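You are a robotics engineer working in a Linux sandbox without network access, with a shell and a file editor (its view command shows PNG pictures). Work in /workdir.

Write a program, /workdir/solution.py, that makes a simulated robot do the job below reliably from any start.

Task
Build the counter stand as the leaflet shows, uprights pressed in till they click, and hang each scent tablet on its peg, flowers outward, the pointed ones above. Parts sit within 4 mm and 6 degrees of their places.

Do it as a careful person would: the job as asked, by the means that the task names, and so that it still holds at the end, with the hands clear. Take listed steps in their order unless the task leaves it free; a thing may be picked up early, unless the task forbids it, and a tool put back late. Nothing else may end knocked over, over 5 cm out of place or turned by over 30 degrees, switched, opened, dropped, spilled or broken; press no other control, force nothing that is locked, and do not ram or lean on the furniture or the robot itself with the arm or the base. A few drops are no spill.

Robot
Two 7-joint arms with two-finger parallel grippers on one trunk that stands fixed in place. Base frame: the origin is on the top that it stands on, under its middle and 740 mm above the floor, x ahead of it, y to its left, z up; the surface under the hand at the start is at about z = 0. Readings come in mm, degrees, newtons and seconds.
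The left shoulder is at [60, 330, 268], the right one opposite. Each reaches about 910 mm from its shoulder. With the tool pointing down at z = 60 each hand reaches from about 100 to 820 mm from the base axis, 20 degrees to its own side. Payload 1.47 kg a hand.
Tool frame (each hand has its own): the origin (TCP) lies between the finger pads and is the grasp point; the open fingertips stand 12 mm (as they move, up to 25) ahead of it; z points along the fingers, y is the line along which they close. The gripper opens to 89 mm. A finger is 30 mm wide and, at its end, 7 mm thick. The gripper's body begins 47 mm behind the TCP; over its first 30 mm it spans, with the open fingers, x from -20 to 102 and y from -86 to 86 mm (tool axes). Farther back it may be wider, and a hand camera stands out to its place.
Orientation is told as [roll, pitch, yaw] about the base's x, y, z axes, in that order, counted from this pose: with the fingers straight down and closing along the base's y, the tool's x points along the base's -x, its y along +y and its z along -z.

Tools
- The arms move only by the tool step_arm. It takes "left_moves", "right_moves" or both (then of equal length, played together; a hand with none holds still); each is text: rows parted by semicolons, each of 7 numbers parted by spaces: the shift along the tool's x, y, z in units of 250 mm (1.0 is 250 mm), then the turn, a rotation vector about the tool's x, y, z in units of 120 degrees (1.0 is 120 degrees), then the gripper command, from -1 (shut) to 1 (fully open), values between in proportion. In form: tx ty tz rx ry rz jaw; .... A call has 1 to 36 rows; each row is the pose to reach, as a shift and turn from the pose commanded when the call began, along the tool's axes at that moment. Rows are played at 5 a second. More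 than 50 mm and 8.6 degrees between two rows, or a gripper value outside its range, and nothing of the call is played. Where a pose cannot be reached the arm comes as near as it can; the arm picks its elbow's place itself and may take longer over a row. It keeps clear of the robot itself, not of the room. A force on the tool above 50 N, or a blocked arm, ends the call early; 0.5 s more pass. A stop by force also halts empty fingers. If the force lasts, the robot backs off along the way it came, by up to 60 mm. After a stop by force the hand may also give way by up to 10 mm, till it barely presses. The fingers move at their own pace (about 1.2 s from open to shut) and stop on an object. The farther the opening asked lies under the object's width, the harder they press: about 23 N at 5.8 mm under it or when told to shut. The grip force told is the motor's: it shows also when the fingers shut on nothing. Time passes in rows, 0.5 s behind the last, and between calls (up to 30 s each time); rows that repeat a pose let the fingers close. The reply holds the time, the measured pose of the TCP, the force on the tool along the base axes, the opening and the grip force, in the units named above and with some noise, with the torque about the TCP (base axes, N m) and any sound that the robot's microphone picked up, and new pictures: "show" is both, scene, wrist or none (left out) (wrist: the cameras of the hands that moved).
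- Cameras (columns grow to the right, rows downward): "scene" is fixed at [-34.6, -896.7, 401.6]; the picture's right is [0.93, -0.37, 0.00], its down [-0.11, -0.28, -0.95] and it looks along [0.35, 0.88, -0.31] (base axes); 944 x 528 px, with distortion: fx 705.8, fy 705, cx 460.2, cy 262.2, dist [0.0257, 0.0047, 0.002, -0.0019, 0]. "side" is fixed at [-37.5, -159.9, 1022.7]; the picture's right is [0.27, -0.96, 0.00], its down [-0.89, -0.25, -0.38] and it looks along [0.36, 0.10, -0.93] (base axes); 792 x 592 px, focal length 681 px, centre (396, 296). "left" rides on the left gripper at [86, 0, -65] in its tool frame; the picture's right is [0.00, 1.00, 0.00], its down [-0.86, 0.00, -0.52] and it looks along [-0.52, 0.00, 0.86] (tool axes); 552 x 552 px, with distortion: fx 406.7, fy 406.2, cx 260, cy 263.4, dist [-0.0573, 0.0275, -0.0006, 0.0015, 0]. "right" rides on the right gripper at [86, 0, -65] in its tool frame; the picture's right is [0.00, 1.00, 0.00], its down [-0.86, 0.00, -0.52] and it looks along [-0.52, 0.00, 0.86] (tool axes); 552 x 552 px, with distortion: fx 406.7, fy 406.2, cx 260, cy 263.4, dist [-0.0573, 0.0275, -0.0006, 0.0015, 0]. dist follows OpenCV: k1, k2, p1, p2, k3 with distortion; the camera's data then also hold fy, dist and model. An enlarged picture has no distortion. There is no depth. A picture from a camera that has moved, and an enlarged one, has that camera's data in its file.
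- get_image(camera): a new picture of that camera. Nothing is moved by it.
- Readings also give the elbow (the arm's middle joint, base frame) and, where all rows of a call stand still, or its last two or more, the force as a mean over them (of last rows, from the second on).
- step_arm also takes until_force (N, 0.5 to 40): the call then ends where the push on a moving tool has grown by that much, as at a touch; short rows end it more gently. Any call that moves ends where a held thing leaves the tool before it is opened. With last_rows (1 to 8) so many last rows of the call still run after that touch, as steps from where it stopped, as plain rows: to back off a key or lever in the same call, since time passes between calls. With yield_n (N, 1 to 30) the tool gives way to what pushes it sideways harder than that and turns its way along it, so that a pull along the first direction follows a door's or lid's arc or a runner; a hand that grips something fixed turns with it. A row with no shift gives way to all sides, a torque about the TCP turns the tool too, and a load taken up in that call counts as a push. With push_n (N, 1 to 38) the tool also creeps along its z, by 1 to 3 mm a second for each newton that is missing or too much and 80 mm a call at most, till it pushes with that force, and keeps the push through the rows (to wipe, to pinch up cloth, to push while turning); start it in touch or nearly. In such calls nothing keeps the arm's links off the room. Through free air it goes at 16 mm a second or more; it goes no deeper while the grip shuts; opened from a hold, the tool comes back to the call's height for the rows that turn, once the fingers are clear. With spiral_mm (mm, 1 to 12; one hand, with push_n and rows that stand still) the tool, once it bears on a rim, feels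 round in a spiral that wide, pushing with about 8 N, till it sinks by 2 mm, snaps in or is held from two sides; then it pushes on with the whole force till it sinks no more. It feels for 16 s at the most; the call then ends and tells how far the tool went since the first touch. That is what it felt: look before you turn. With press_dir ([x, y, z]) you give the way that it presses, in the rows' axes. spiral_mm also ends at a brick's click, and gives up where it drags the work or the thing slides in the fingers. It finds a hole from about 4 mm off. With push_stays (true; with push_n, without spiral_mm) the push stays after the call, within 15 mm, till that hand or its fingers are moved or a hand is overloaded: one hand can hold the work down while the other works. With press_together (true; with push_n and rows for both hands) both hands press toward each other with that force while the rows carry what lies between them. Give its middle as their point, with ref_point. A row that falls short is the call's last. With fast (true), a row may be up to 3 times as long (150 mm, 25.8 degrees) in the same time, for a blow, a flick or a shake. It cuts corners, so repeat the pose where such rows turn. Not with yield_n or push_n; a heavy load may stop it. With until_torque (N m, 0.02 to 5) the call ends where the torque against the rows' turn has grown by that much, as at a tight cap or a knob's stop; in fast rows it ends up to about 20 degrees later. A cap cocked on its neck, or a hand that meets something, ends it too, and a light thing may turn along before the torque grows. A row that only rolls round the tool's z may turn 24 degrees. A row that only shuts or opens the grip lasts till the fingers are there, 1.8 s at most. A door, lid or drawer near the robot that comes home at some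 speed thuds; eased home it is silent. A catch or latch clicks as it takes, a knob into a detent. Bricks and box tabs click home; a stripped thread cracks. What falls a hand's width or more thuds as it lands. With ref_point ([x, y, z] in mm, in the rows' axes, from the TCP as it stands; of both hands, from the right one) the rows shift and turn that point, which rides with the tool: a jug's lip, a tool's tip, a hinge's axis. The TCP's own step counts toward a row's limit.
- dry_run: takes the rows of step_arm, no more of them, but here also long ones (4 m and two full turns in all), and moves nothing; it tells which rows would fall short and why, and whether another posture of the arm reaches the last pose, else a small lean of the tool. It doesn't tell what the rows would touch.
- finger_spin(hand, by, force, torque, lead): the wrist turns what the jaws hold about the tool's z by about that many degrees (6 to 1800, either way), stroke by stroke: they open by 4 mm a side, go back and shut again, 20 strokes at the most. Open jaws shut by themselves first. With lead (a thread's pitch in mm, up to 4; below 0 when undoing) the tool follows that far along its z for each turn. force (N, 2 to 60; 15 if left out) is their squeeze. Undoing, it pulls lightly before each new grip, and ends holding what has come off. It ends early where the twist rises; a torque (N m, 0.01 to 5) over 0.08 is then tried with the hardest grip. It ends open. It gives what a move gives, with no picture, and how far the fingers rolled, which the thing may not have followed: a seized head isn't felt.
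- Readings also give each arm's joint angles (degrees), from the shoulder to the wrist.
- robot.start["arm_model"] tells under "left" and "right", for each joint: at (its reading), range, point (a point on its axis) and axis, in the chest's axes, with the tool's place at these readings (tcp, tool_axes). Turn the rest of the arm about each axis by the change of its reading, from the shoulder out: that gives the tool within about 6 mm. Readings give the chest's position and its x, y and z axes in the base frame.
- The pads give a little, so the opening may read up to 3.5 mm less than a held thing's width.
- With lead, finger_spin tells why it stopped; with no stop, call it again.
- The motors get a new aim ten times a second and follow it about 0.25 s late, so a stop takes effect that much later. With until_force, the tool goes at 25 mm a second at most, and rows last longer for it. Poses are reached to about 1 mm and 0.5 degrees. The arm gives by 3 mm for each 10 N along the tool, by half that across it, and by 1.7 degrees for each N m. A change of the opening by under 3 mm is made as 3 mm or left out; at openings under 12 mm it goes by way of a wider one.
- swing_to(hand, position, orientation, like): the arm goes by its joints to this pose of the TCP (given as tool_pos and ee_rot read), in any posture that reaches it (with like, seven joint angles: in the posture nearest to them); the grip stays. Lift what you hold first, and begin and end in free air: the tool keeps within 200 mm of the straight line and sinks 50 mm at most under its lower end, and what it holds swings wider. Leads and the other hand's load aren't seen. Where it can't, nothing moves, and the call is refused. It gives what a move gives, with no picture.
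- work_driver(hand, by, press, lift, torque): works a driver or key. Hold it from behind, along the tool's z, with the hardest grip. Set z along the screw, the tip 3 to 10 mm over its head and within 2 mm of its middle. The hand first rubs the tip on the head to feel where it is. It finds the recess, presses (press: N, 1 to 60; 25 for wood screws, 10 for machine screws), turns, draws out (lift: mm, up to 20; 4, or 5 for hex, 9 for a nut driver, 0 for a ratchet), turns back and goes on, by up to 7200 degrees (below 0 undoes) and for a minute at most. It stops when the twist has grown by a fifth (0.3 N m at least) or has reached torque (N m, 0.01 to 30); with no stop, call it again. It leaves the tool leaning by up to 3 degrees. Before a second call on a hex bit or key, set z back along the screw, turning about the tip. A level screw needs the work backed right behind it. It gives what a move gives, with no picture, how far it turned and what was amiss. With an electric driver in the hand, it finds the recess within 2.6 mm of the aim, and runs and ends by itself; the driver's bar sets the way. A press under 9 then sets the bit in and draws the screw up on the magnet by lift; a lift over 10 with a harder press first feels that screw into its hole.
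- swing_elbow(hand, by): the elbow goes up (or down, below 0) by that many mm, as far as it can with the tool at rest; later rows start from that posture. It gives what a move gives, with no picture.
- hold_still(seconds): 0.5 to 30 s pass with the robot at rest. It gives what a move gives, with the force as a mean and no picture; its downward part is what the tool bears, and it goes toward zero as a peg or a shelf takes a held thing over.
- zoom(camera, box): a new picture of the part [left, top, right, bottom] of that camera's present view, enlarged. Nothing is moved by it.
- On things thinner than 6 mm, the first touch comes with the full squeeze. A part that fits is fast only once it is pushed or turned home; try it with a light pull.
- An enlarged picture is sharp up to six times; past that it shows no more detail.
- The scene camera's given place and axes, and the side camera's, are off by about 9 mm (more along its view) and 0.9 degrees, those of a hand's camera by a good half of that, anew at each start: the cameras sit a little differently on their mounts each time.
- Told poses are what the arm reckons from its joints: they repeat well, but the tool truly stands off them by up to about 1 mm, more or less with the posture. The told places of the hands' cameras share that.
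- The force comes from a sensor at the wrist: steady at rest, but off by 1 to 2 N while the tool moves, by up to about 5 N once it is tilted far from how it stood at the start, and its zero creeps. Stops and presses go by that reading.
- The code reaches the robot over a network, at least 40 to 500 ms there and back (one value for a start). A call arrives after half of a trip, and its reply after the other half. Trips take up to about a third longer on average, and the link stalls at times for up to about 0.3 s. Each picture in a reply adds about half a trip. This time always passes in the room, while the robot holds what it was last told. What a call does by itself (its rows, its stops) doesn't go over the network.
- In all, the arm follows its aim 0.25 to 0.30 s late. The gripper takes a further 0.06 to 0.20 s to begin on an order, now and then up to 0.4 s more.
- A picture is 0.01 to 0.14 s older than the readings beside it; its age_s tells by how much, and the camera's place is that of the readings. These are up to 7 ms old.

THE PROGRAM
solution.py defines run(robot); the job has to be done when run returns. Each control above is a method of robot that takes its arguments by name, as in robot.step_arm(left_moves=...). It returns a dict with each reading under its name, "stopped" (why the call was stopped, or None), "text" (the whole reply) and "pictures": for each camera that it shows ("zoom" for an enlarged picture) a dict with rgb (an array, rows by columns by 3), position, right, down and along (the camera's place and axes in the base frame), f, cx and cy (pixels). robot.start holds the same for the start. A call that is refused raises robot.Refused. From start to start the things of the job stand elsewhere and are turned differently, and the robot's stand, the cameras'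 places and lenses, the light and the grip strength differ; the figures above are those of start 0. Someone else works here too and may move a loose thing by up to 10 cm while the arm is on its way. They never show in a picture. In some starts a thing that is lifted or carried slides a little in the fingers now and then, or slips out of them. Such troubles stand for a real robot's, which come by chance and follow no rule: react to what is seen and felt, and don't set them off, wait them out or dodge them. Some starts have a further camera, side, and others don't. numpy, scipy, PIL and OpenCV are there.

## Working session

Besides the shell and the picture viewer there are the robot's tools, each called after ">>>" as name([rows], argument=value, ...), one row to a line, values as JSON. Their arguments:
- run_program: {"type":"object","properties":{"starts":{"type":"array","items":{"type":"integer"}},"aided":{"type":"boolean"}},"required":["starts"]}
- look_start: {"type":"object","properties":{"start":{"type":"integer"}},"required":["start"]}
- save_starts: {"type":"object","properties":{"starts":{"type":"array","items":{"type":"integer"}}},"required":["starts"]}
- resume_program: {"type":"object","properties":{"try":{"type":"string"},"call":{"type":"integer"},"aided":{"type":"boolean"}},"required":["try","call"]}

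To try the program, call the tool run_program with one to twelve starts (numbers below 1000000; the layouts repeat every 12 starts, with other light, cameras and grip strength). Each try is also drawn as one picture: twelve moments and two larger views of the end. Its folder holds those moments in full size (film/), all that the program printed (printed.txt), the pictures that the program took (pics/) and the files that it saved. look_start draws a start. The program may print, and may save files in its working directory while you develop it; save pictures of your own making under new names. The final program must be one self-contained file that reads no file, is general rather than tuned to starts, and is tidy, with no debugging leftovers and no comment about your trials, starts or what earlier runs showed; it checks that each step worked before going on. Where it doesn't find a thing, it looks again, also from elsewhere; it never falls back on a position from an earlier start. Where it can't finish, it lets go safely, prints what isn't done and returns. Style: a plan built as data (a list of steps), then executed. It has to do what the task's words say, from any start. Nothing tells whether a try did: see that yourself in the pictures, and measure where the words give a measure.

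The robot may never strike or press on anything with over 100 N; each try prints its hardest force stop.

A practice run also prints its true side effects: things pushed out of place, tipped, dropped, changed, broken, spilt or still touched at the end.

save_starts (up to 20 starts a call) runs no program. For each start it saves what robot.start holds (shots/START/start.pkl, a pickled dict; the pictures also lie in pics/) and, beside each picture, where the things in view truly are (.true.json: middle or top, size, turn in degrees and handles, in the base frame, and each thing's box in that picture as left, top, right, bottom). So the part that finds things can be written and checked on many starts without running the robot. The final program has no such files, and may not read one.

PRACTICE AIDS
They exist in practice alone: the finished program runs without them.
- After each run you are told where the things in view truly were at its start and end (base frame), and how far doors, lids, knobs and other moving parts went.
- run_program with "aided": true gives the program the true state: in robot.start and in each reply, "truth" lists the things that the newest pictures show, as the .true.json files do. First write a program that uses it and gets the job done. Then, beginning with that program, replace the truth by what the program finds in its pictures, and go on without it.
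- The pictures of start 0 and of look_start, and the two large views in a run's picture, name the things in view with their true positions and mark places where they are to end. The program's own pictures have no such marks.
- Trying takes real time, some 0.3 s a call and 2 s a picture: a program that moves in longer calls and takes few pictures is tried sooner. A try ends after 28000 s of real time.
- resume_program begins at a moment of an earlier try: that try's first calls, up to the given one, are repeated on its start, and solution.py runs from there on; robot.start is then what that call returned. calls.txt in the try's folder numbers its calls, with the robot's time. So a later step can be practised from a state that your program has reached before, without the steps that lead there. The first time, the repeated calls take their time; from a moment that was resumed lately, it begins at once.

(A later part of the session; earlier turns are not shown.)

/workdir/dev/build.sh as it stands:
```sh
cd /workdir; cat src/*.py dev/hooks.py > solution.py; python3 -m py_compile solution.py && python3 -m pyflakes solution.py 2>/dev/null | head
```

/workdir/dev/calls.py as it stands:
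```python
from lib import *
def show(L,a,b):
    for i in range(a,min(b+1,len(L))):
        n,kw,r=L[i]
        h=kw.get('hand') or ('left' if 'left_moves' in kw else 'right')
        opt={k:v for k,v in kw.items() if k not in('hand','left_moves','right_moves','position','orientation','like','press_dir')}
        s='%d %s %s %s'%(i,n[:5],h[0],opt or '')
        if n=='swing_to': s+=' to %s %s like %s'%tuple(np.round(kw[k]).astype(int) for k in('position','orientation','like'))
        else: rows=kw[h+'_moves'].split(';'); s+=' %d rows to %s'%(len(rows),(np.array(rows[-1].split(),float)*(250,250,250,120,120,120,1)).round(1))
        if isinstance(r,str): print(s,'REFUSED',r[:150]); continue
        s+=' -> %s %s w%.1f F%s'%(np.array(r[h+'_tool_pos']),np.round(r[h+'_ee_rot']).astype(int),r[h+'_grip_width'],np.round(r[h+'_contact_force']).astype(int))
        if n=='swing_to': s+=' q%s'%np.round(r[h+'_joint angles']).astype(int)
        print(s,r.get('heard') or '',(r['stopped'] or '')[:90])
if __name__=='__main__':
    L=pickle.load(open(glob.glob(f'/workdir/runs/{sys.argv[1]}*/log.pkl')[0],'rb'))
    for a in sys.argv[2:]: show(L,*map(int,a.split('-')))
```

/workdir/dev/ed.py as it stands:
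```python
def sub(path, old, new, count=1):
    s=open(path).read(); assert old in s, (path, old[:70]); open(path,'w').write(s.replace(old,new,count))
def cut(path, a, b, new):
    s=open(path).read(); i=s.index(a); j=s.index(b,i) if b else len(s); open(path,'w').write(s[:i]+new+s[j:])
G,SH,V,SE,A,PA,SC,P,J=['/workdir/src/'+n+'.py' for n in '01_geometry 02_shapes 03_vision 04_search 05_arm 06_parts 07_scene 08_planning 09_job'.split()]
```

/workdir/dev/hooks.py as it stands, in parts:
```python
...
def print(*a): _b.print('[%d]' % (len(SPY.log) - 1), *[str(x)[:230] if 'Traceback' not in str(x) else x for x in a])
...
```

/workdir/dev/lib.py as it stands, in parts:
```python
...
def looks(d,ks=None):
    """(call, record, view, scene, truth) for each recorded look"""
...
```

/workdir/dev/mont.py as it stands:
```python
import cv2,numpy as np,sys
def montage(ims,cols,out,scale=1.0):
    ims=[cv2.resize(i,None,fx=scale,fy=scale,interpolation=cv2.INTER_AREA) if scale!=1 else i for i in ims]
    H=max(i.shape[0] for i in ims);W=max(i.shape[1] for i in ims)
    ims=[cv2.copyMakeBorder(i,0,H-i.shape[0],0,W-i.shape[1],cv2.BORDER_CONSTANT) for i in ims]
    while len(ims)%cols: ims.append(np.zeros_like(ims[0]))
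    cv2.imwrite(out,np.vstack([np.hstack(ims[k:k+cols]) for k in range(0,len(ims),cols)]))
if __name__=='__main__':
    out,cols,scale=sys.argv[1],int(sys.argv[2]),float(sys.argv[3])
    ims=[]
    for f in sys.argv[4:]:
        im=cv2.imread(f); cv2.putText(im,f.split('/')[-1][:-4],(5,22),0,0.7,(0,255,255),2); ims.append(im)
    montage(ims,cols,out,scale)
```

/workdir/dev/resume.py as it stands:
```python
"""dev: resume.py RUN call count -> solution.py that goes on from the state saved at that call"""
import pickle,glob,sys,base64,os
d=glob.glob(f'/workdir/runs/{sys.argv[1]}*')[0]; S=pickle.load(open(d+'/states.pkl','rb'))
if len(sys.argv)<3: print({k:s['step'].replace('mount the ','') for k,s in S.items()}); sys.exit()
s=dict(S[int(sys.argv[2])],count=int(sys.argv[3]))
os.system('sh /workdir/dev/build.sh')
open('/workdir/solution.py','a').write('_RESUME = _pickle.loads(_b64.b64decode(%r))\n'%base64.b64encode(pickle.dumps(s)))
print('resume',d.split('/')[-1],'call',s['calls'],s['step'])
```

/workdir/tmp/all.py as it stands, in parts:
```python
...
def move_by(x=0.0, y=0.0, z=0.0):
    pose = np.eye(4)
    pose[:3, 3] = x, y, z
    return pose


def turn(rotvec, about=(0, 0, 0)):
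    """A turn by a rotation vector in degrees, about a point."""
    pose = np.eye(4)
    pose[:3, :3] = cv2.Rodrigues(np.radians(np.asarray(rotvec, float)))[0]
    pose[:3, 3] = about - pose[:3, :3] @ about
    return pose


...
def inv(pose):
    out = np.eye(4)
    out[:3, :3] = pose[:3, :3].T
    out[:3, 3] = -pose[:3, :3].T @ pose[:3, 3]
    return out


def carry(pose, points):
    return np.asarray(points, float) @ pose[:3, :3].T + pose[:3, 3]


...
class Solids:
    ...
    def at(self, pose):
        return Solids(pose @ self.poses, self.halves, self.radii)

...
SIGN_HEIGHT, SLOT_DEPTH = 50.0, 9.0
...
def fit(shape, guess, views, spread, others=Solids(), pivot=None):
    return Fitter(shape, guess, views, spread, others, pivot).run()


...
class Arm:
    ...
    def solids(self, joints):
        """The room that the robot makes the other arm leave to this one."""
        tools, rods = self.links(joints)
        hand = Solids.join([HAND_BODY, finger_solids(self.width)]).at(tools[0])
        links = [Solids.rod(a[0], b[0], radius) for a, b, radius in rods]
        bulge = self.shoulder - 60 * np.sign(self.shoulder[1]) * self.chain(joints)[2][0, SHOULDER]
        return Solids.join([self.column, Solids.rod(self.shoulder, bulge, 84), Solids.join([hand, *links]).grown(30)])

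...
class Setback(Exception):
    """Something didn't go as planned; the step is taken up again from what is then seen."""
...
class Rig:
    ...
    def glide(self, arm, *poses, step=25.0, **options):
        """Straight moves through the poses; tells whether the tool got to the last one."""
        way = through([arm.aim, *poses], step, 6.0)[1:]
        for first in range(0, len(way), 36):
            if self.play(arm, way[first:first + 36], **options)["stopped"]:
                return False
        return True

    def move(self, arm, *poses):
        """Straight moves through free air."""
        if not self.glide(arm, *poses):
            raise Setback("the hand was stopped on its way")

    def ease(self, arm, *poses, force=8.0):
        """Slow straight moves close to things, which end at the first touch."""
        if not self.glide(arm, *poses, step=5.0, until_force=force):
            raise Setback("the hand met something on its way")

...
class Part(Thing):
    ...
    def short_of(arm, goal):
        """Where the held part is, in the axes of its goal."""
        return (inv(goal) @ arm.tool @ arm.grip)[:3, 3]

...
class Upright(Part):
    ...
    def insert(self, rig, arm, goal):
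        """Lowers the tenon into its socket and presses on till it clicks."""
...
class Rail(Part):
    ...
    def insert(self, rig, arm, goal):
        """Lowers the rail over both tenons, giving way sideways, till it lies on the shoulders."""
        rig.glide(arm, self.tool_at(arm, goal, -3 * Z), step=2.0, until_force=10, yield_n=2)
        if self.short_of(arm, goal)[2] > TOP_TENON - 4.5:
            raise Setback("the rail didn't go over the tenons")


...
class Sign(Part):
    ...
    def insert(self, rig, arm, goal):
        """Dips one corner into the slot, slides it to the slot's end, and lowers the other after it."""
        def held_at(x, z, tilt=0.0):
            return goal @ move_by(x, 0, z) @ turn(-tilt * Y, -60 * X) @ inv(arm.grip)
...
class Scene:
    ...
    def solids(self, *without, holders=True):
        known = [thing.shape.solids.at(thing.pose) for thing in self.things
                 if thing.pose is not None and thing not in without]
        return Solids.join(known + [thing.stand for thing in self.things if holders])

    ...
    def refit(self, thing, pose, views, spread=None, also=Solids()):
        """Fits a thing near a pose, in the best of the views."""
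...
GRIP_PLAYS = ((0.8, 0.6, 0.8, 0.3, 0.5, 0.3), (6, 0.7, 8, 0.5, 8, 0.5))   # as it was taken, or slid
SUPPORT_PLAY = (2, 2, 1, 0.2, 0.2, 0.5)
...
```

>>> resume_program(try="017_start125", call=619, aided=true)

```text
start 125: the program ran to its end; ended at 1717 s after 89 calls; force stops 0; side effects: none; picture: runs/018_start125/film.png
truly, at the start (base frame, mm): marble stand base middle [367.0, -5.0, 12.0], turned -84.0 degrees; plain peg rail middle [193.0, 68.0, 11.0], turned 77.0 degrees; arched scent tablet middle [286.0, -342.0, 37.0], turned -85.0 degrees; arched scent tablet middle [174.0, -283.0, 37.0], turned -85.0 degrees; arched scent tablet middle [334.0, -270.0, 37.0], turned -85.0 degrees; arched scent tablet middle [232.0, -347.0, 37.0], turned -85.0 degrees; slotted peg rail middle [482.0, -20.0, 11.0], turned -90.0 degrees; pointed scent tablet middle [180.0, -351.0, 37.0], turned -85.0 degrees; pointed scent tablet middle [339.0, -338.0, 37.0], turned -85.0 degrees; pointed scent tablet middle [227.0, -279.0, 37.0], turned -85.0 degrees; pointed scent tablet middle [281.0, -274.0, 37.0], turned -85.0 degrees; header sign middle [290.0, 265.0, 31.0], turned -86.0 degrees; short upright middle [374.0, 276.0, 65.0], turned -82.0 degrees; short upright middle [382.0, 220.0, 65.0], turned -82.0 degrees; tall upright middle [424.0, 282.0, 107.0], turned -82.0 degrees; tall upright middle [431.0, 227.0, 107.0], turned -82.0 degrees
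truly, at the end (base frame, mm): marble stand base middle [367.0, -5.0, 12.0], turned -84.0 degrees; plain peg rail middle [342.0, -8.0, 113.0], turned -84.0 degrees; arched scent tablet middle [326.0, 83.0, 89.0], turned -84.0 degrees; arched scent tablet middle [333.0, 22.0, 89.0], turned -84.0 degrees; arched scent tablet middle [340.0, -40.0, 89.0], turned -84.0 degrees; arched scent tablet middle [346.0, -101.0, 89.0], turned -84.0 degrees; slotted peg rail middle [396.0, -2.0, 197.0], turned -84.0 degrees; pointed scent tablet middle [383.0, 90.0, 173.0], turned -84.0 degrees; pointed scent tablet middle [388.0, 28.0, 173.0], turned -84.0 degrees; pointed scent tablet middle [396.0, -34.0, 173.0], turned -84.0 degrees; pointed scent tablet middle [399.0, -95.0, 173.0], turned -84.0 degrees; header sign middle [408.0, -1.0, 224.0], turned -84.0 degrees; short upright middle [341.0, 131.0, 65.0], turned -130.0 degrees; short upright middle [370.0, -144.0, 65.0], turned -116.0 degrees; tall upright middle [394.0, 136.0, 107.0], turned -109.0 degrees; tall upright middle [424.0, -138.0, 107.0], turned -118.0 degrees
[20] mount the header sign: the sign didn't go into the slot
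[33] mount the header sign: the sign didn't go into the slot
[35] mount the header sign: the stand may have been moved
[44] mount the header sign: it sits otherwise than was planned for
[57] mount the header sign: the sign didn't go into the slot
[64] mount the header sign: it couldn't be set down
[89] The stand is built and the tablets are hung.
[89] robot time 1716.5 cpu 18
```

```bash
cd /workdir; export OMP_NUM_THREADS=1; python3 dev/calls.py 018_start125 5-20 27-33 73-84 | cut -c1-200
```

```text
5 step_ l {'show': 'wrist'} 1 rows to [ 0.   0.   0.   0.   0.   0.  -0.3] -> [289.3 262.9  90.8] [-1  0 94] w30.4 F[0 1 0]  
6 step_ l {'until_force': 8} 9 rows to [-1.2  0.3 39.2 -0.5  0.2  0.1 -0.3] -> [289.  264.6  51.2] [ 0  0 94] w30.4 F[0 1 0]  
7 step_ l  2 rows to [ 0.  0.  0.  0.  0.  0. -1.] -> [289.6 264.3  51.1] [ 0  0 94] w6.0 F[0 1 0]  
8 step_ l {'until_force': 25} 7 rows to [  0.   -0.2 -35.    0.    0.    0.   -1. ] -> [289.8 264.2  86.6] [ 0  0 94] w6.0 F[0 1 0]  
9 step_ l  5 rows to [   0.    -0.7 -110.     0.     0.     0.    -1. ] -> [290.  264.4 196.8] [ 0  0 94] w6.0 F[0 1 0]  
10 swing l  to [408  -1 400] [ 0  0 96] like [ 44   2   0  86   0  92 -40] -> [407.5  -1.4 399.9] [ 0  0 96] w6.0 F[0 1 0] q[ 39   2   5  86   0  92 -40]  
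11 step_ l {'show': 'wrist'} 1 rows to [ 0.  0.  0.  0.  0.  0. -1.] -> [407.5  -0.9 400. ] [ 0  0 96] w6.0 F[0 1 0]  
12 step_ l  5 rows to [  3.8  -0.2 110.3   0.4   0.7   0.1  -1. ] -> [408.7  -4.8 290.2] [-1  1 96] w6.0 F[0 1 0]  
13 step_ l {'until_force': 8.0} 7 rows to [-0.4  0.1 31.   0.   0.   0.  -1. ] -> [408.7  -5.4 258.6] [ 0  1 96] w6.0 F[0 1 0]  
14 step_ l {'show': 'wrist'} 1 rows to [ 0.  0.  0.  0.  0.  0. -1.] -> [408.8  -5.4 258.9] [ 0  1 96] w6.0 F[0 1 0]  
15 step_ l {'until_force': 8.0} 1 rows to [-0.2  1.2  0.4 -0.3 -0.2 -0.4 -1. ] -> [407.8  -4.8 258.7] [ 0  1 96] w6.0 F[0 1 0]  
16 step_ l {'until_force': 8.0} 2 rows to [ 1.9 -0.  -5.3 -0.   6.  -0.  -1. ] -> [407.9  -6.3 264. ] [ 0  7 96] w6.0 F[0 1 0]  
17 step_ l {'until_force': 3.5} 9 rows to [-1.   0.   8.9  0.   0.   0.  -1. ] -> [408.3  -6.6 254.6] [ 0  7 96] w6.0 F[1 1 0]  
18 step_ l {'until_force': 2.5} 28 rows to [-13.9  -0.   -1.6   0.    0.    0.   -1. ] -> [406.9   4.  254.7] [ 0  7 96] w6.0 F[1 0 0]  stopped in row 26 (left hand): the force on the tool changed by 
19 step_ l  1 rows to [ 1.4  0.   0.2  0.   0.   0.  -1. ] -> [407.4   3.1 254.2] [ 0  7 96] w6.0 F[2 2 0]  
20 step_ l {'until_force': 4} 19 rows to [ 3.6  0.  13.8  0.  -6.   0.  -1. ] -> [407.4  -1.4 251.8] [ 0  2 96] w6.0 F[ 2  1 -1]  stopped in row 11 (left hand): the force on the tool changed by as muc
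27 step_ l {'show': 'wrist'} 1 rows to [ 0.  0.  0.  0.  0.  0. -1.] -> [407.8  -4.  259.1] [ 0  1 96] w6.0 F[0 1 0]  
28 step_ l {'until_force': 8.0} 1 rows to [ 1.4  0.5  0.4 -0.  -0.1  0.2 -1. ] -> [407.1  -5.8 259. ] [ 0  1 96] w6.0 F[0 1 0]  
29 step_ l {'until_force': 8.0} 2 rows to [ 1.9 -0.  -5.3 -0.   6.  -0.  -1. ] -> [407.6  -7.1 263.8] [ 0  6 96] w6.0 F[0 1 0]  
30 step_ l {'until_force': 3.5} 9 rows to [-1.   0.   8.9  0.   0.   0.  -1. ] -> [407.8  -7.3 255.3] [ 0  6 96] w6.0 F[2 1 0]  
31 step_ l {'until_force': 2.5} 28 rows to [-13.9  -0.   -1.6   0.    0.    0.   -1. ] -> [406.6   4.1 254.9] [ 0  7 96] w6.0 F[1 0 0]  stopped in row 28 (left hand): the force on the tool changed by 
32 step_ l  1 rows to [ 1.4  0.   0.2  0.   0.   0.  -1. ] -> [406.6   3.3 254.6] [-1  6 96] w6.0 F[1 1 0]  
33 step_ l {'until_force': 4} 20 rows to [ 3.6  0.  13.8  0.  -6.   0.  -1. ] -> [407.1  -0.8 252.5] [ 0  3 96] w6.0 F[1 1 0]  stopped in row 10 (left hand): the force on the tool changed by as much a
73 step_ l {'until_force': 8.0} 2 rows to [ 1.1 -0.  -5.2 -0.   6.  -0.  -1. ] -> [408.1  -6.2 271.1] [ 0  6 96] w6.0 F[0 1 0]  
74 step_ l {'until_force': 3.5} 9 rows to [-1.   0.   8.9  0.   0.  -0.  -1. ] -> [408.4  -6.3 261.9] [ 0  6 96] w6.0 F[0 1 0]  
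75 step_ l {'until_force': 2.5} 28 rows to [-13.9  -0.   -1.5   0.    0.    0.   -1. ] -> [406.8   5.5 262.4] [ 0  6 96] w6.0 F[1 0 0]  stopped in row 28 (left hand): the force on the tool changed by 
76 step_ l  1 rows to [ 1.3  0.   0.1  0.   0.   0.  -1. ] -> [406.8   5.1 261.9] [ 0  6 96] w6.0 F[1 1 0]  
77 step_ l {'until_force': 4} 19 rows to [ 4.5  0.  13.8  0.  -6.   0.  -1. ] -> [408.1  -1.4 252.9] [ 0  0 96] w6.0 F[0 1 1]  stopped in row 19 (left hand): the force on the tool changed by as much a
78 step_ l  2 rows to [ 0.   0.   0.   0.   0.   0.  -0.4] -> [407.8  -1.3 252.8] [ 0  0 96] w26.0 F[0 1 0]  
79 step_ l  11 rows to [   0.3   -0.4 -141.4   -0.     0.     0.    -0.4] -> [407.2  -1.3 393.9] [ 0  0 96] w26.0 F[0 1 0]  
80 step_ l {'show': 'wrist'} 1 rows to [ 0.   0.   0.   0.   0.   0.  -0.4] -> [407.2  -1.4 394.2] [ 0  0 96] w26.0 F[0 1 0]  
81 step_ l  2 rows to [0. 0. 0. 0. 0. 0. 1.] -> [407.2  -1.3 394.1] [ 0  0 96] w88.3 F[0 1 0]  
82 swing l  to [224  69 347] [  0 -20 -11] like [  70  -44    0  138  -18   76 -117] -> [223.5  68.9 347.1] [  0 -20 -11] w88.3 F[0 1 1] q[  70  -44    0  138  -17   76 -118]  
83 step_ l {'show': 'wrist'} 1 rows to [0. 0. 0. 0. 0. 0. 1.] -> [223.8  69.  347.5] [  0 -20 -11] w88.3 F[0 1 0]  
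84 swing l  to [ 243 -110  347] [  0 -20  23] like [ 76   1   1  98 -20  85 -78] -> [ 242.9 -110.   347.2] [  0 -20  23] w88.3 F[0 1 0] q[ 74   1   4  97 -20  85 -78]  
```

```bash
cd /workdir; export OMP_NUM_THREADS=1; cat dev/t60.py dev/t62.py; cat dev/t40.py
```

```text
# the job's sightings on recorded looks
from lib import *
class R: pass
for d in sys.argv[1:]:
  start=pickle.load(open(glob.glob(f'/workdir/runs/{d}*')[0]+'/log.pkl','rb'))[0][2]; n=0
  for k,r,v,S,truth in looks(d):
    if r['caller']!='seat': continue
    rb=R(); rb.start=start; job=Job(rb); job.scene=S; arm=job.rig.arms[r['arm']=='right']; p=S.by[r['part']]; n+=1
    if S.base.pose is None: continue
    try:
        if r['held']:
            arm.held,arm.grip,arm.tool,arm.width,arm.pinch=p,r['grip'],r['tool'],r['width'],r['width']
            if not job.sight_grip(arm,v): print(d,k,p.name,'grip unseen')
            elif norm(rotvec_of(inv(arm.grip)@r['grip']))>5: print(d,k,p.name,'grip turned',rotvec_of(arm.grip@inv(r['grip'])).round())
            g0=p.goal; g=job.sight_support(p,g0,[v],p.shape.solids.at(arm.tool@arm.grip)); e=(inv(g0)@g)[:3,3]
            if norm(e)>3: print(d,k,p.name,'goal moved',e.round(1))
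        else:
            p.secure=True; job.check_seated(p,[v])
    except Setback as e: print(d,k,p.name,'SETBACK',e)
  print(d,n,'looks',flush=True)
# scores of supports, in place and displaced
from lib import *
rnd=np.random.default_rng(0); out={}
for d in sys.argv[1:]:
  for k,r,v,S,truth in looks(d):
    if r['caller']!='seat' or S.base.pose is None: continue
    p=S.by[r['part']]; load=p.shape.solids.at(r['tool']@r['grip']) if r['held'] else Solids()
    for t in {S.base,p.support}:
        f=S.refit(t,t.pose,[v],SUPPORT_PLAY,load); a=rnd.uniform(0,7); m=rnd.uniform(15,60)
        g=S.refit(t,shifted(t.pose,(m*np.cos(a),m*np.sin(a),0)),[v],SUPPORT_PLAY,load)
        if f.share>.2: out.setdefault(t.name,[]).append((f.score,g.score))
        if f.share>.2 and f.score<.58: print(d,k,t.name,'%.2f %.2f'%(f.score,f.share))
    if r['held']:
        s=max(fit(p.shape,v.tool@r['grip'],[v],sp,S.solids(holders=False),v.tool).score for sp in GRIP_PLAYS)
        g=fit(p.shape,v.tool@turn(35*Y)@move_by(20,0,10)@r['grip'],[v],GRIP_PLAYS[0],S.solids(holders=False),v.tool).score
        out.setdefault('grip '+type(p).__name__,[]).append((s,g))
for n,a in out.items():
    a=np.array(a); print(n,len(a),'true',np.percentile(a[:,0],(0,5,25,50)),'moved',np.percentile(a[:,1],(50,75,90,100)))
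# t40.py RUN:call ...   overlays of the fits of a look
from lib import *
ims=[]
for a in sys.argv[1:]:
  d,k=a.split(':')
  for k,r,v,S,truth in looks(d,[int(k)]):
    part=S.by[r['part']] if r['part'] else None; fs=[]; load=Solids()
    if r['held']:
        part=S.by[r['held']]
        for sp in GRIP_PLAYS:
            f=fit(part.shape,v.tool@r['grip'],[v],sp,S.solids(holders=False),v.tool)
            e=inv(v.tool)@f.pose; print(k,'grip score %.2f tint %.2f share %.2f'%(f.score,f.tint,f.share),(e-r['grip'])[:3,3],rotvec_of(e@inv(r['grip'])))
        fs.append(f); load=part.shape.solids.at(r['tool']@r['grip'])
    elif part and part.pose is not None:
        f=S.refit(part,part.pose,[v]); fs.append(f); print(k,part.name,'score %.2f tint %.2f share %.2f'%(f.score,f.tint,f.share),desc(part.pose),'->',desc(f.pose),part.miss(f.pose,part.pose))
        if truth: t=min(truth,key=lambda t:norm(np.array(t['centre'])-part.centre(f.pose))); print('    truth',t['name'],t['centre'],t['yaw'],t['foot_top_z'])
    if r['caller']=='seat':
        for t in {S.base,part.support}:
            f=S.refit(t,t.pose,[v],SUPPORT_PLAY,load); fs.append(f); print(k,t.name,'score %.2f tint %.2f share %.2f'%(f.score,f.tint,f.share),(f.pose-t.pose)[:3,3],rotvec_of(f.pose@inv(t.pose)))
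    im=overlay(v,fs,1); cv2.putText(im,str(k),(5,20),0,.7,(0,0,255),2); ims.append(im)
while len(ims)%3: ims.append(ims[0]*0)
cv2.imwrite('tmp/a.png',np.vstack([np.hstack(ims[i:i+3]) for i in range(0,len(ims),3)]))
```

```bash
cd /workdir; export OMP_NUM_THREADS=1; cat > dev/t65.py <<'EOF'
# sign seating: what the sightings say along the rail
from lib import *
for d in sys.argv[1:]:
  if not glob.glob(f'/workdir/runs/{d}*/rec.pkl'): continue
  for k,r,v,S,truth in looks(d):
    if r['caller']!='seat' or r['held']!='header sign' or S.base.pose is None: continue
    p=S.by[r['held']]; load=p.shape.solids.at(r['tool']@r['grip']); s='%s %d z%d '%(d[-3:],k,r['tool'][2,3])
    for sp in GRIP_PLAYS:
        f=fit(p.shape,v.tool@r['grip'],[v],sp,S.solids(holders=False),v.tool); e=inv(v.tool@r['grip'])@f.pose
        s+=' grip %.2f %s'%(f.score,e[:3,3].round(1))
    for t in (S.base,p.support):
        f=S.refit(t,t.pose,[v],SUPPORT_PLAY,load); s+=' %s %.2f/%.2f %s'%(t.name[:4],f.score,f.share,(inv(t.pose)@f.pose)[:3,3].round(1))
    print(s,'gx %.1f'%r['grip'][0,3])
EOF
python3 dev/t65.py 018_start125 017_start12{0,2,3,5}; python3 dev/t40.py 018_start125:11 018_start125:14 018_start125:5
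```

```text
125 11 z400  grip 0.73 [0.1 0.1 0.1] grip 0.88 [-3.3 -0.2  0.4] base 1.00/0.46 [ 0.  -0.5 -0. ] slot 0.94/0.32 [ 0.8 -0.7  0.1] gx 0.0
125 14 z258  grip 0.89 [ 0.2  0.3 -0. ] grip 0.70 [-0.7 -0.2 -4.3] base 0.93/0.06 [-0.  -0.2  0. ] slot 0.85/0.19 [ 1.5 -0.6 -0.2] gx -3.3
125 24 z399  grip 0.89 [ 0.2 -0.2 -0.1] grip 0.93 [ 0.  -0.2 -2.7] base 1.00/0.47 [ 0.1 -0.3 -0. ] slot 0.87/0.25 [ 0.6 -0.5  0.1] gx -3.1
125 27 z259  grip 0.88 [0.  0.2 0. ] grip 0.92 [-1.1  0.1 -4.6] base 0.93/0.06 [-0.  -0.2  0. ] slot 0.91/0.18 [ 1.7 -0.7 -0. ] gx -2.9
125 44 z399  grip 0.36 [ 0.2  0.1 -0. ] grip 0.93 [ 0.6 -0.3 -8. ] base 1.00/0.47 [-0.2  0.1  0. ] slot 0.87/0.26 [ 0.4 -0.1  0.1] gx -2.9
125 48 z407  grip 0.93 [-0. -0. -0.] grip 0.94 [-0.3 -0.  -0.3] base 1.00/0.47 [-0.3  0.1  0. ] slot 0.90/0.33 [0.3 0.1 0.2] gx -2.3
125 51 z266  grip 0.88 [0.1 0.2 0. ] grip 0.74 [-0.9 -0.2 -0.6] base 0.92/0.06 [-0.   0.1 -0. ] slot 0.89/0.20 [ 1.5 -0.1 -0. ] gx -2.3
125 68 z407  grip 0.92 [-0.1 -0.1 -0. ] grip 0.92 [-0.6 -0.2 -0.5] base 1.00/0.47 [-0.4 -0.1  0.1] slot 0.89/0.33 [ 0.4 -0.1  0.2] gx -2.2
125 71 z266  grip 0.86 [0.  0.2 0. ] grip 0.87 [-0.8  0.2 -1.5] base 0.95/0.06 [-0.   0.2 -0. ] slot 0.89/0.20 [ 1.6  0.2 -0.1] gx -2.3
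120 474 z399  grip 0.92 [0.4 0.2 0. ] grip 0.90 [ 0.9  0.1 -1.3] base 0.99/0.48 [ 0.2 -0.6  0. ] slot 0.93/0.46 [ 1.  -1.1  0. ] gx 0.0
120 477 z259  grip 0.92 [-0.  -0.  -0.1] grip 0.89 [ 0.3 -0.1 -1.3] base 1.00/0.31 [ 0.1 -0.6 -0. ] slot 0.69/0.24 [ 0.3 -1.4  0.2] gx -0.4
122 457 z399  grip 0.95 [ 0.4 -0.1  0. ] grip 0.95 [ 0.9 -0.2 -0.8] base 1.00/0.47 [0.3 0.1 0. ] slot 0.94/0.42 [ 0.  -0.3  0.2] gx 0.0
122 460 z259  grip 0.92 [ 0.1 -0.1 -0. ] grip 0.93 [-0.7 -0.2 -1.4] base 0.99/0.29 [ 0.   0.5 -0. ] slot 0.74/0.21 [ 1.2 -0.2 -0.1] gx -0.4
125 630 z399  grip 0.78 [-0.3 -0.1  0. ] grip 0.90 [-4.1 -0.1  0.4] base 1.00/0.47 [ 0.1 -0.5 -0. ] slot 0.95/0.23 [ 1.  -0.8  0.3] gx 0.0
125 633 z259  grip 0.85 [0.1 0.2 0. ] grip 0.76 [ 6.1  0.2 -2. ] base 0.91/0.06 [-0.   0.1 -0. ] slot 0.69/0.18 [ 1.6 -0.4 -0.3] gx -4.1
125 640 z399  grip 0.91 [-0.  -0.2 -0.1] grip 0.91 [ 0.3 -0.2 -2.4] base 0.99/0.47 [ 0.1 -0.5 -0. ] slot 0.91/0.25 [ 0.9 -0.8  0.1] gx -4.0
125 643 z259  grip 0.88 [ 0.4  0.3 -0.1] grip 0.91 [ 1.9  0.2 -1.1] base 0.85/0.06 [-0. -0.  0.] slot 0.87/0.18 [ 1.8 -0.6 -0.4] gx -4.1
125 657 z398  grip 0.61 [-0.1  0.3 -0. ] grip 0.92 [-1.3  0.3 -7.8] base 0.99/0.23 [0.3 0.2 0. ] slot 0.81/0.41 [-0.2 -0.2  0.2] gx -3.7
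125 661 z406  grip 0.95 [ 0.  -0.  -0.1] grip 0.94 [ 0.5 -0.   0.4] base 1.00/0.46 [-0.2 -0.4  0. ] slot 0.84/0.25 [ 0.8 -0.6  0.2] gx -2.5
125 664 z265  grip 0.88 [0.1 0.1 0. ] grip 0.92 [1.7 0.2 1.7] base 0.95/0.06 [-0.  -0.1  0. ] slot 0.71/0.20 [ 1.5 -0.4 -0.1] gx -2.5
11 grip score 0.73 tint 0.75 share 0.63 [ 0.08 -0.06 -0.07] [ 0.12  0.08 -0.01]
11 grip score 0.88 tint 0.75 share 0.62 [-3.29  0.2  -0.43] [-0.16 -0.68  0.08]
11 slotted rail score 0.94 tint 0.93 share 0.32 [-0.58 -0.84  0.13] [ 0.01  0.01 -0.08]
11 base score 1.00 tint 0.74 share 0.46 [-0.46 -0.07 -0.01] [0.01 0.   0.02]
14 grip score 0.89 tint 0.61 share 0.63 [ 0.18 -0.26  0.01] [ 0.06  0.11 -0.02]
14 grip score 0.70 tint 0.69 share 0.42 [-0.77  0.21  4.25] [ 0.   -1.71  0.28]
14 slotted rail score 0.85 tint 0.35 share 0.19 [-0.48 -1.52 -0.15] [ 0.01 -0.01 -0.12]
14 base score 0.93 tint 0.74 share 0.06 [-0.19 -0.02  0.02] [0.   0.   0.08]
5 header sign score 0.97 tint 0.60 share 0.92 [289.32 263.12   5.62] yaw 93.78 tilt 0.37 -> [289.42 264.19   5.59] yaw 93.89 tilt 0.09 [1.1 0.3]
    truth header sign [290.0, 265.0, 31.0] -86.0 [6.0, 56.0]
```

View /workdir/tmp/a.png

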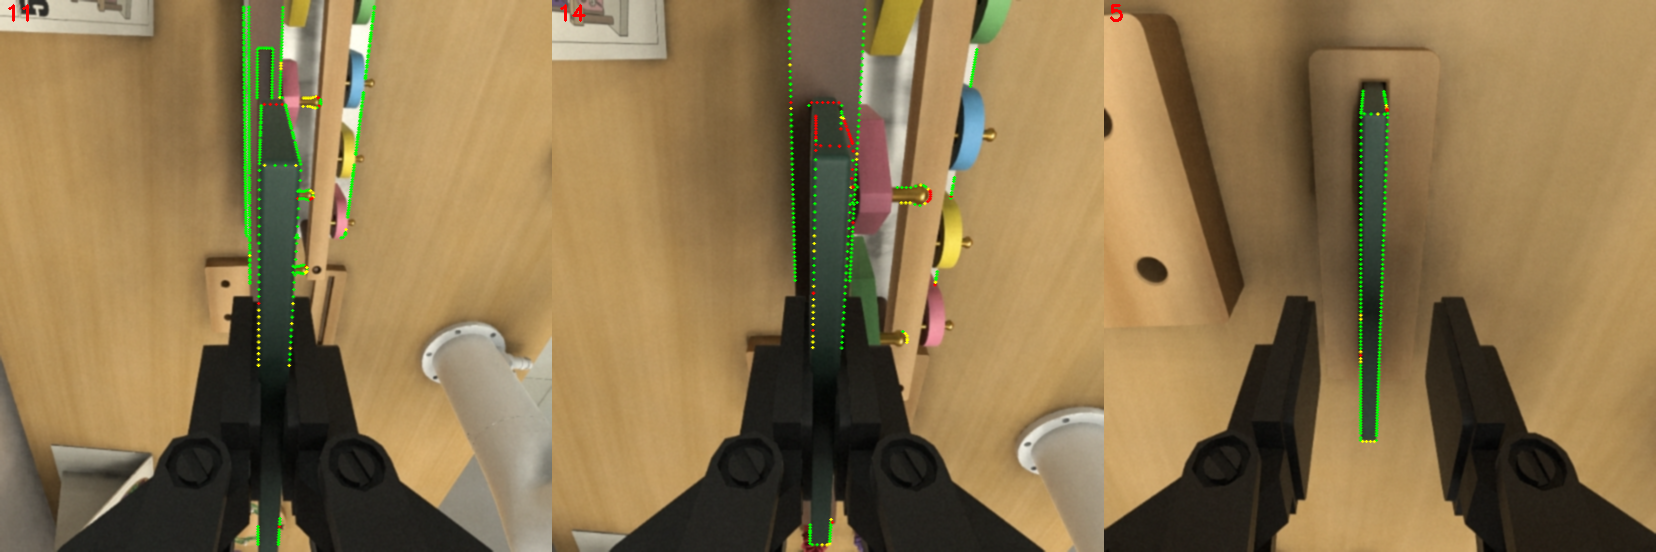

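```bash
cd /workdir; export OMP_NUM_THREADS=1; cat > tmp/e8.py <<'EOF'
import sys; sys.path.insert(0,'/workdir/dev')
from ed import *
cut(PA,'''        def held_at(x, z, tilt=0.0):''',None,'''        def corner():
            return carry(inv(goal) @ arm.tool @ arm.grip, -60 * X) + 60 * X

        def held_at(x, z, tilt=6.0):
            return goal @ move_by(x, 0, z) @ turn(-tilt * Y, -60 * X) @ inv(arm.grip)
        height = 3.5
        rig.ease(arm, held_at(7, SLOT_DEPTH + 5))
        if not rig.glide(arm, held_at(7, height), step=0.8, until_force=2.5):
            height = corner()[2] + 1.5
            if height > SLOT_DEPTH - 1:
                raise Setback("its corner didn't go into the slot")
            rig.move(arm, held_at(7, height))
        rig.glide(arm, held_at(-10, height), step=0.5, until_force=2.5)
        along = corner()[0]
        rig.glide(arm, *(held_at(along, height, tilt) for tilt in np.linspace(5.5, 0, 9)),
                  held_at(along, -3, 0), step=1.0, until_force=4)
        if self.short_of(arm, goal)[2] > height + 1:
            raise Setback("the sign didn't go into the slot")
''')
EOF
python3 tmp/e8.py;  python3 dev/resume.py 017_start125 619 2
```

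```text
resume 017_start125 call 619 mount the header sign
```

>>> resume_program(try="017_start125", call=619, aided=true)

```text
start 125: the program ran to its end; ended at 1583 s after 31 calls; force stops 0; side effects: none; picture: runs/019_start125/film.png
truly, at the start (base frame, mm): marble stand base middle [367.0, -5.0, 12.0], turned -84.0 degrees; plain peg rail middle [193.0, 68.0, 11.0], turned 77.0 degrees; arched scent tablet middle [286.0, -342.0, 37.0], turned -85.0 degrees; arched scent tablet middle [174.0, -283.0, 37.0], turned -85.0 degrees; arched scent tablet middle [334.0, -270.0, 37.0], turned -85.0 degrees; arched scent tablet middle [232.0, -347.0, 37.0], turned -85.0 degrees; slotted peg rail middle [482.0, -20.0, 11.0], turned -90.0 degrees; pointed scent tablet middle [180.0, -351.0, 37.0], turned -85.0 degrees; pointed scent tablet middle [339.0, -338.0, 37.0], turned -85.0 degrees; pointed scent tablet middle [227.0, -279.0, 37.0], turned -85.0 degrees; pointed scent tablet middle [281.0, -274.0, 37.0], turned -85.0 degrees; header sign middle [290.0, 265.0, 31.0], turned -86.0 degrees; short upright middle [374.0, 276.0, 65.0], turned -82.0 degrees; short upright middle [382.0, 220.0, 65.0], turned -82.0 degrees; tall upright middle [424.0, 282.0, 107.0], turned -82.0 degrees; tall upright middle [431.0, 227.0, 107.0], turned -82.0 degrees
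truly, at the end (base frame, mm): marble stand base middle [367.0, -5.0, 12.0], turned -84.0 degrees; plain peg rail middle [342.0, -8.0, 113.0], turned -84.0 degrees; arched scent tablet middle [326.0, 83.0, 89.0], turned -84.0 degrees; arched scent tablet middle [333.0, 22.0, 89.0], turned -84.0 degrees; arched scent tablet middle [340.0, -40.0, 89.0], turned -84.0 degrees; arched scent tablet middle [346.0, -102.0, 89.0], turned -84.0 degrees; slotted peg rail middle [396.0, -2.0, 197.0], turned -84.0 degrees; pointed scent tablet middle [383.0, 90.0, 173.0], turned -84.0 degrees; pointed scent tablet middle [388.0, 28.0, 173.0], turned -84.0 degrees; pointed scent tablet middle [397.0, -33.0, 173.0], turned -84.0 degrees; pointed scent tablet middle [400.0, -95.0, 173.0], turned -84.0 degrees; header sign middle [407.0, -1.0, 224.0], turned -84.0 degrees; short upright middle [341.0, 131.0, 65.0], turned -130.0 degrees; short upright middle [370.0, -144.0, 65.0], turned -116.0 degrees; tall upright middle [394.0, 136.0, 107.0], turned -109.0 degrees; tall upright middle [424.0, -138.0, 107.0], turned -118.0 degrees
[31] The stand is built and the tablets are hung.
[31] robot time 1583.4 cpu 10
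```

```bash
cd /workdir; sh dev/build.sh
```

```text
(no output)
```

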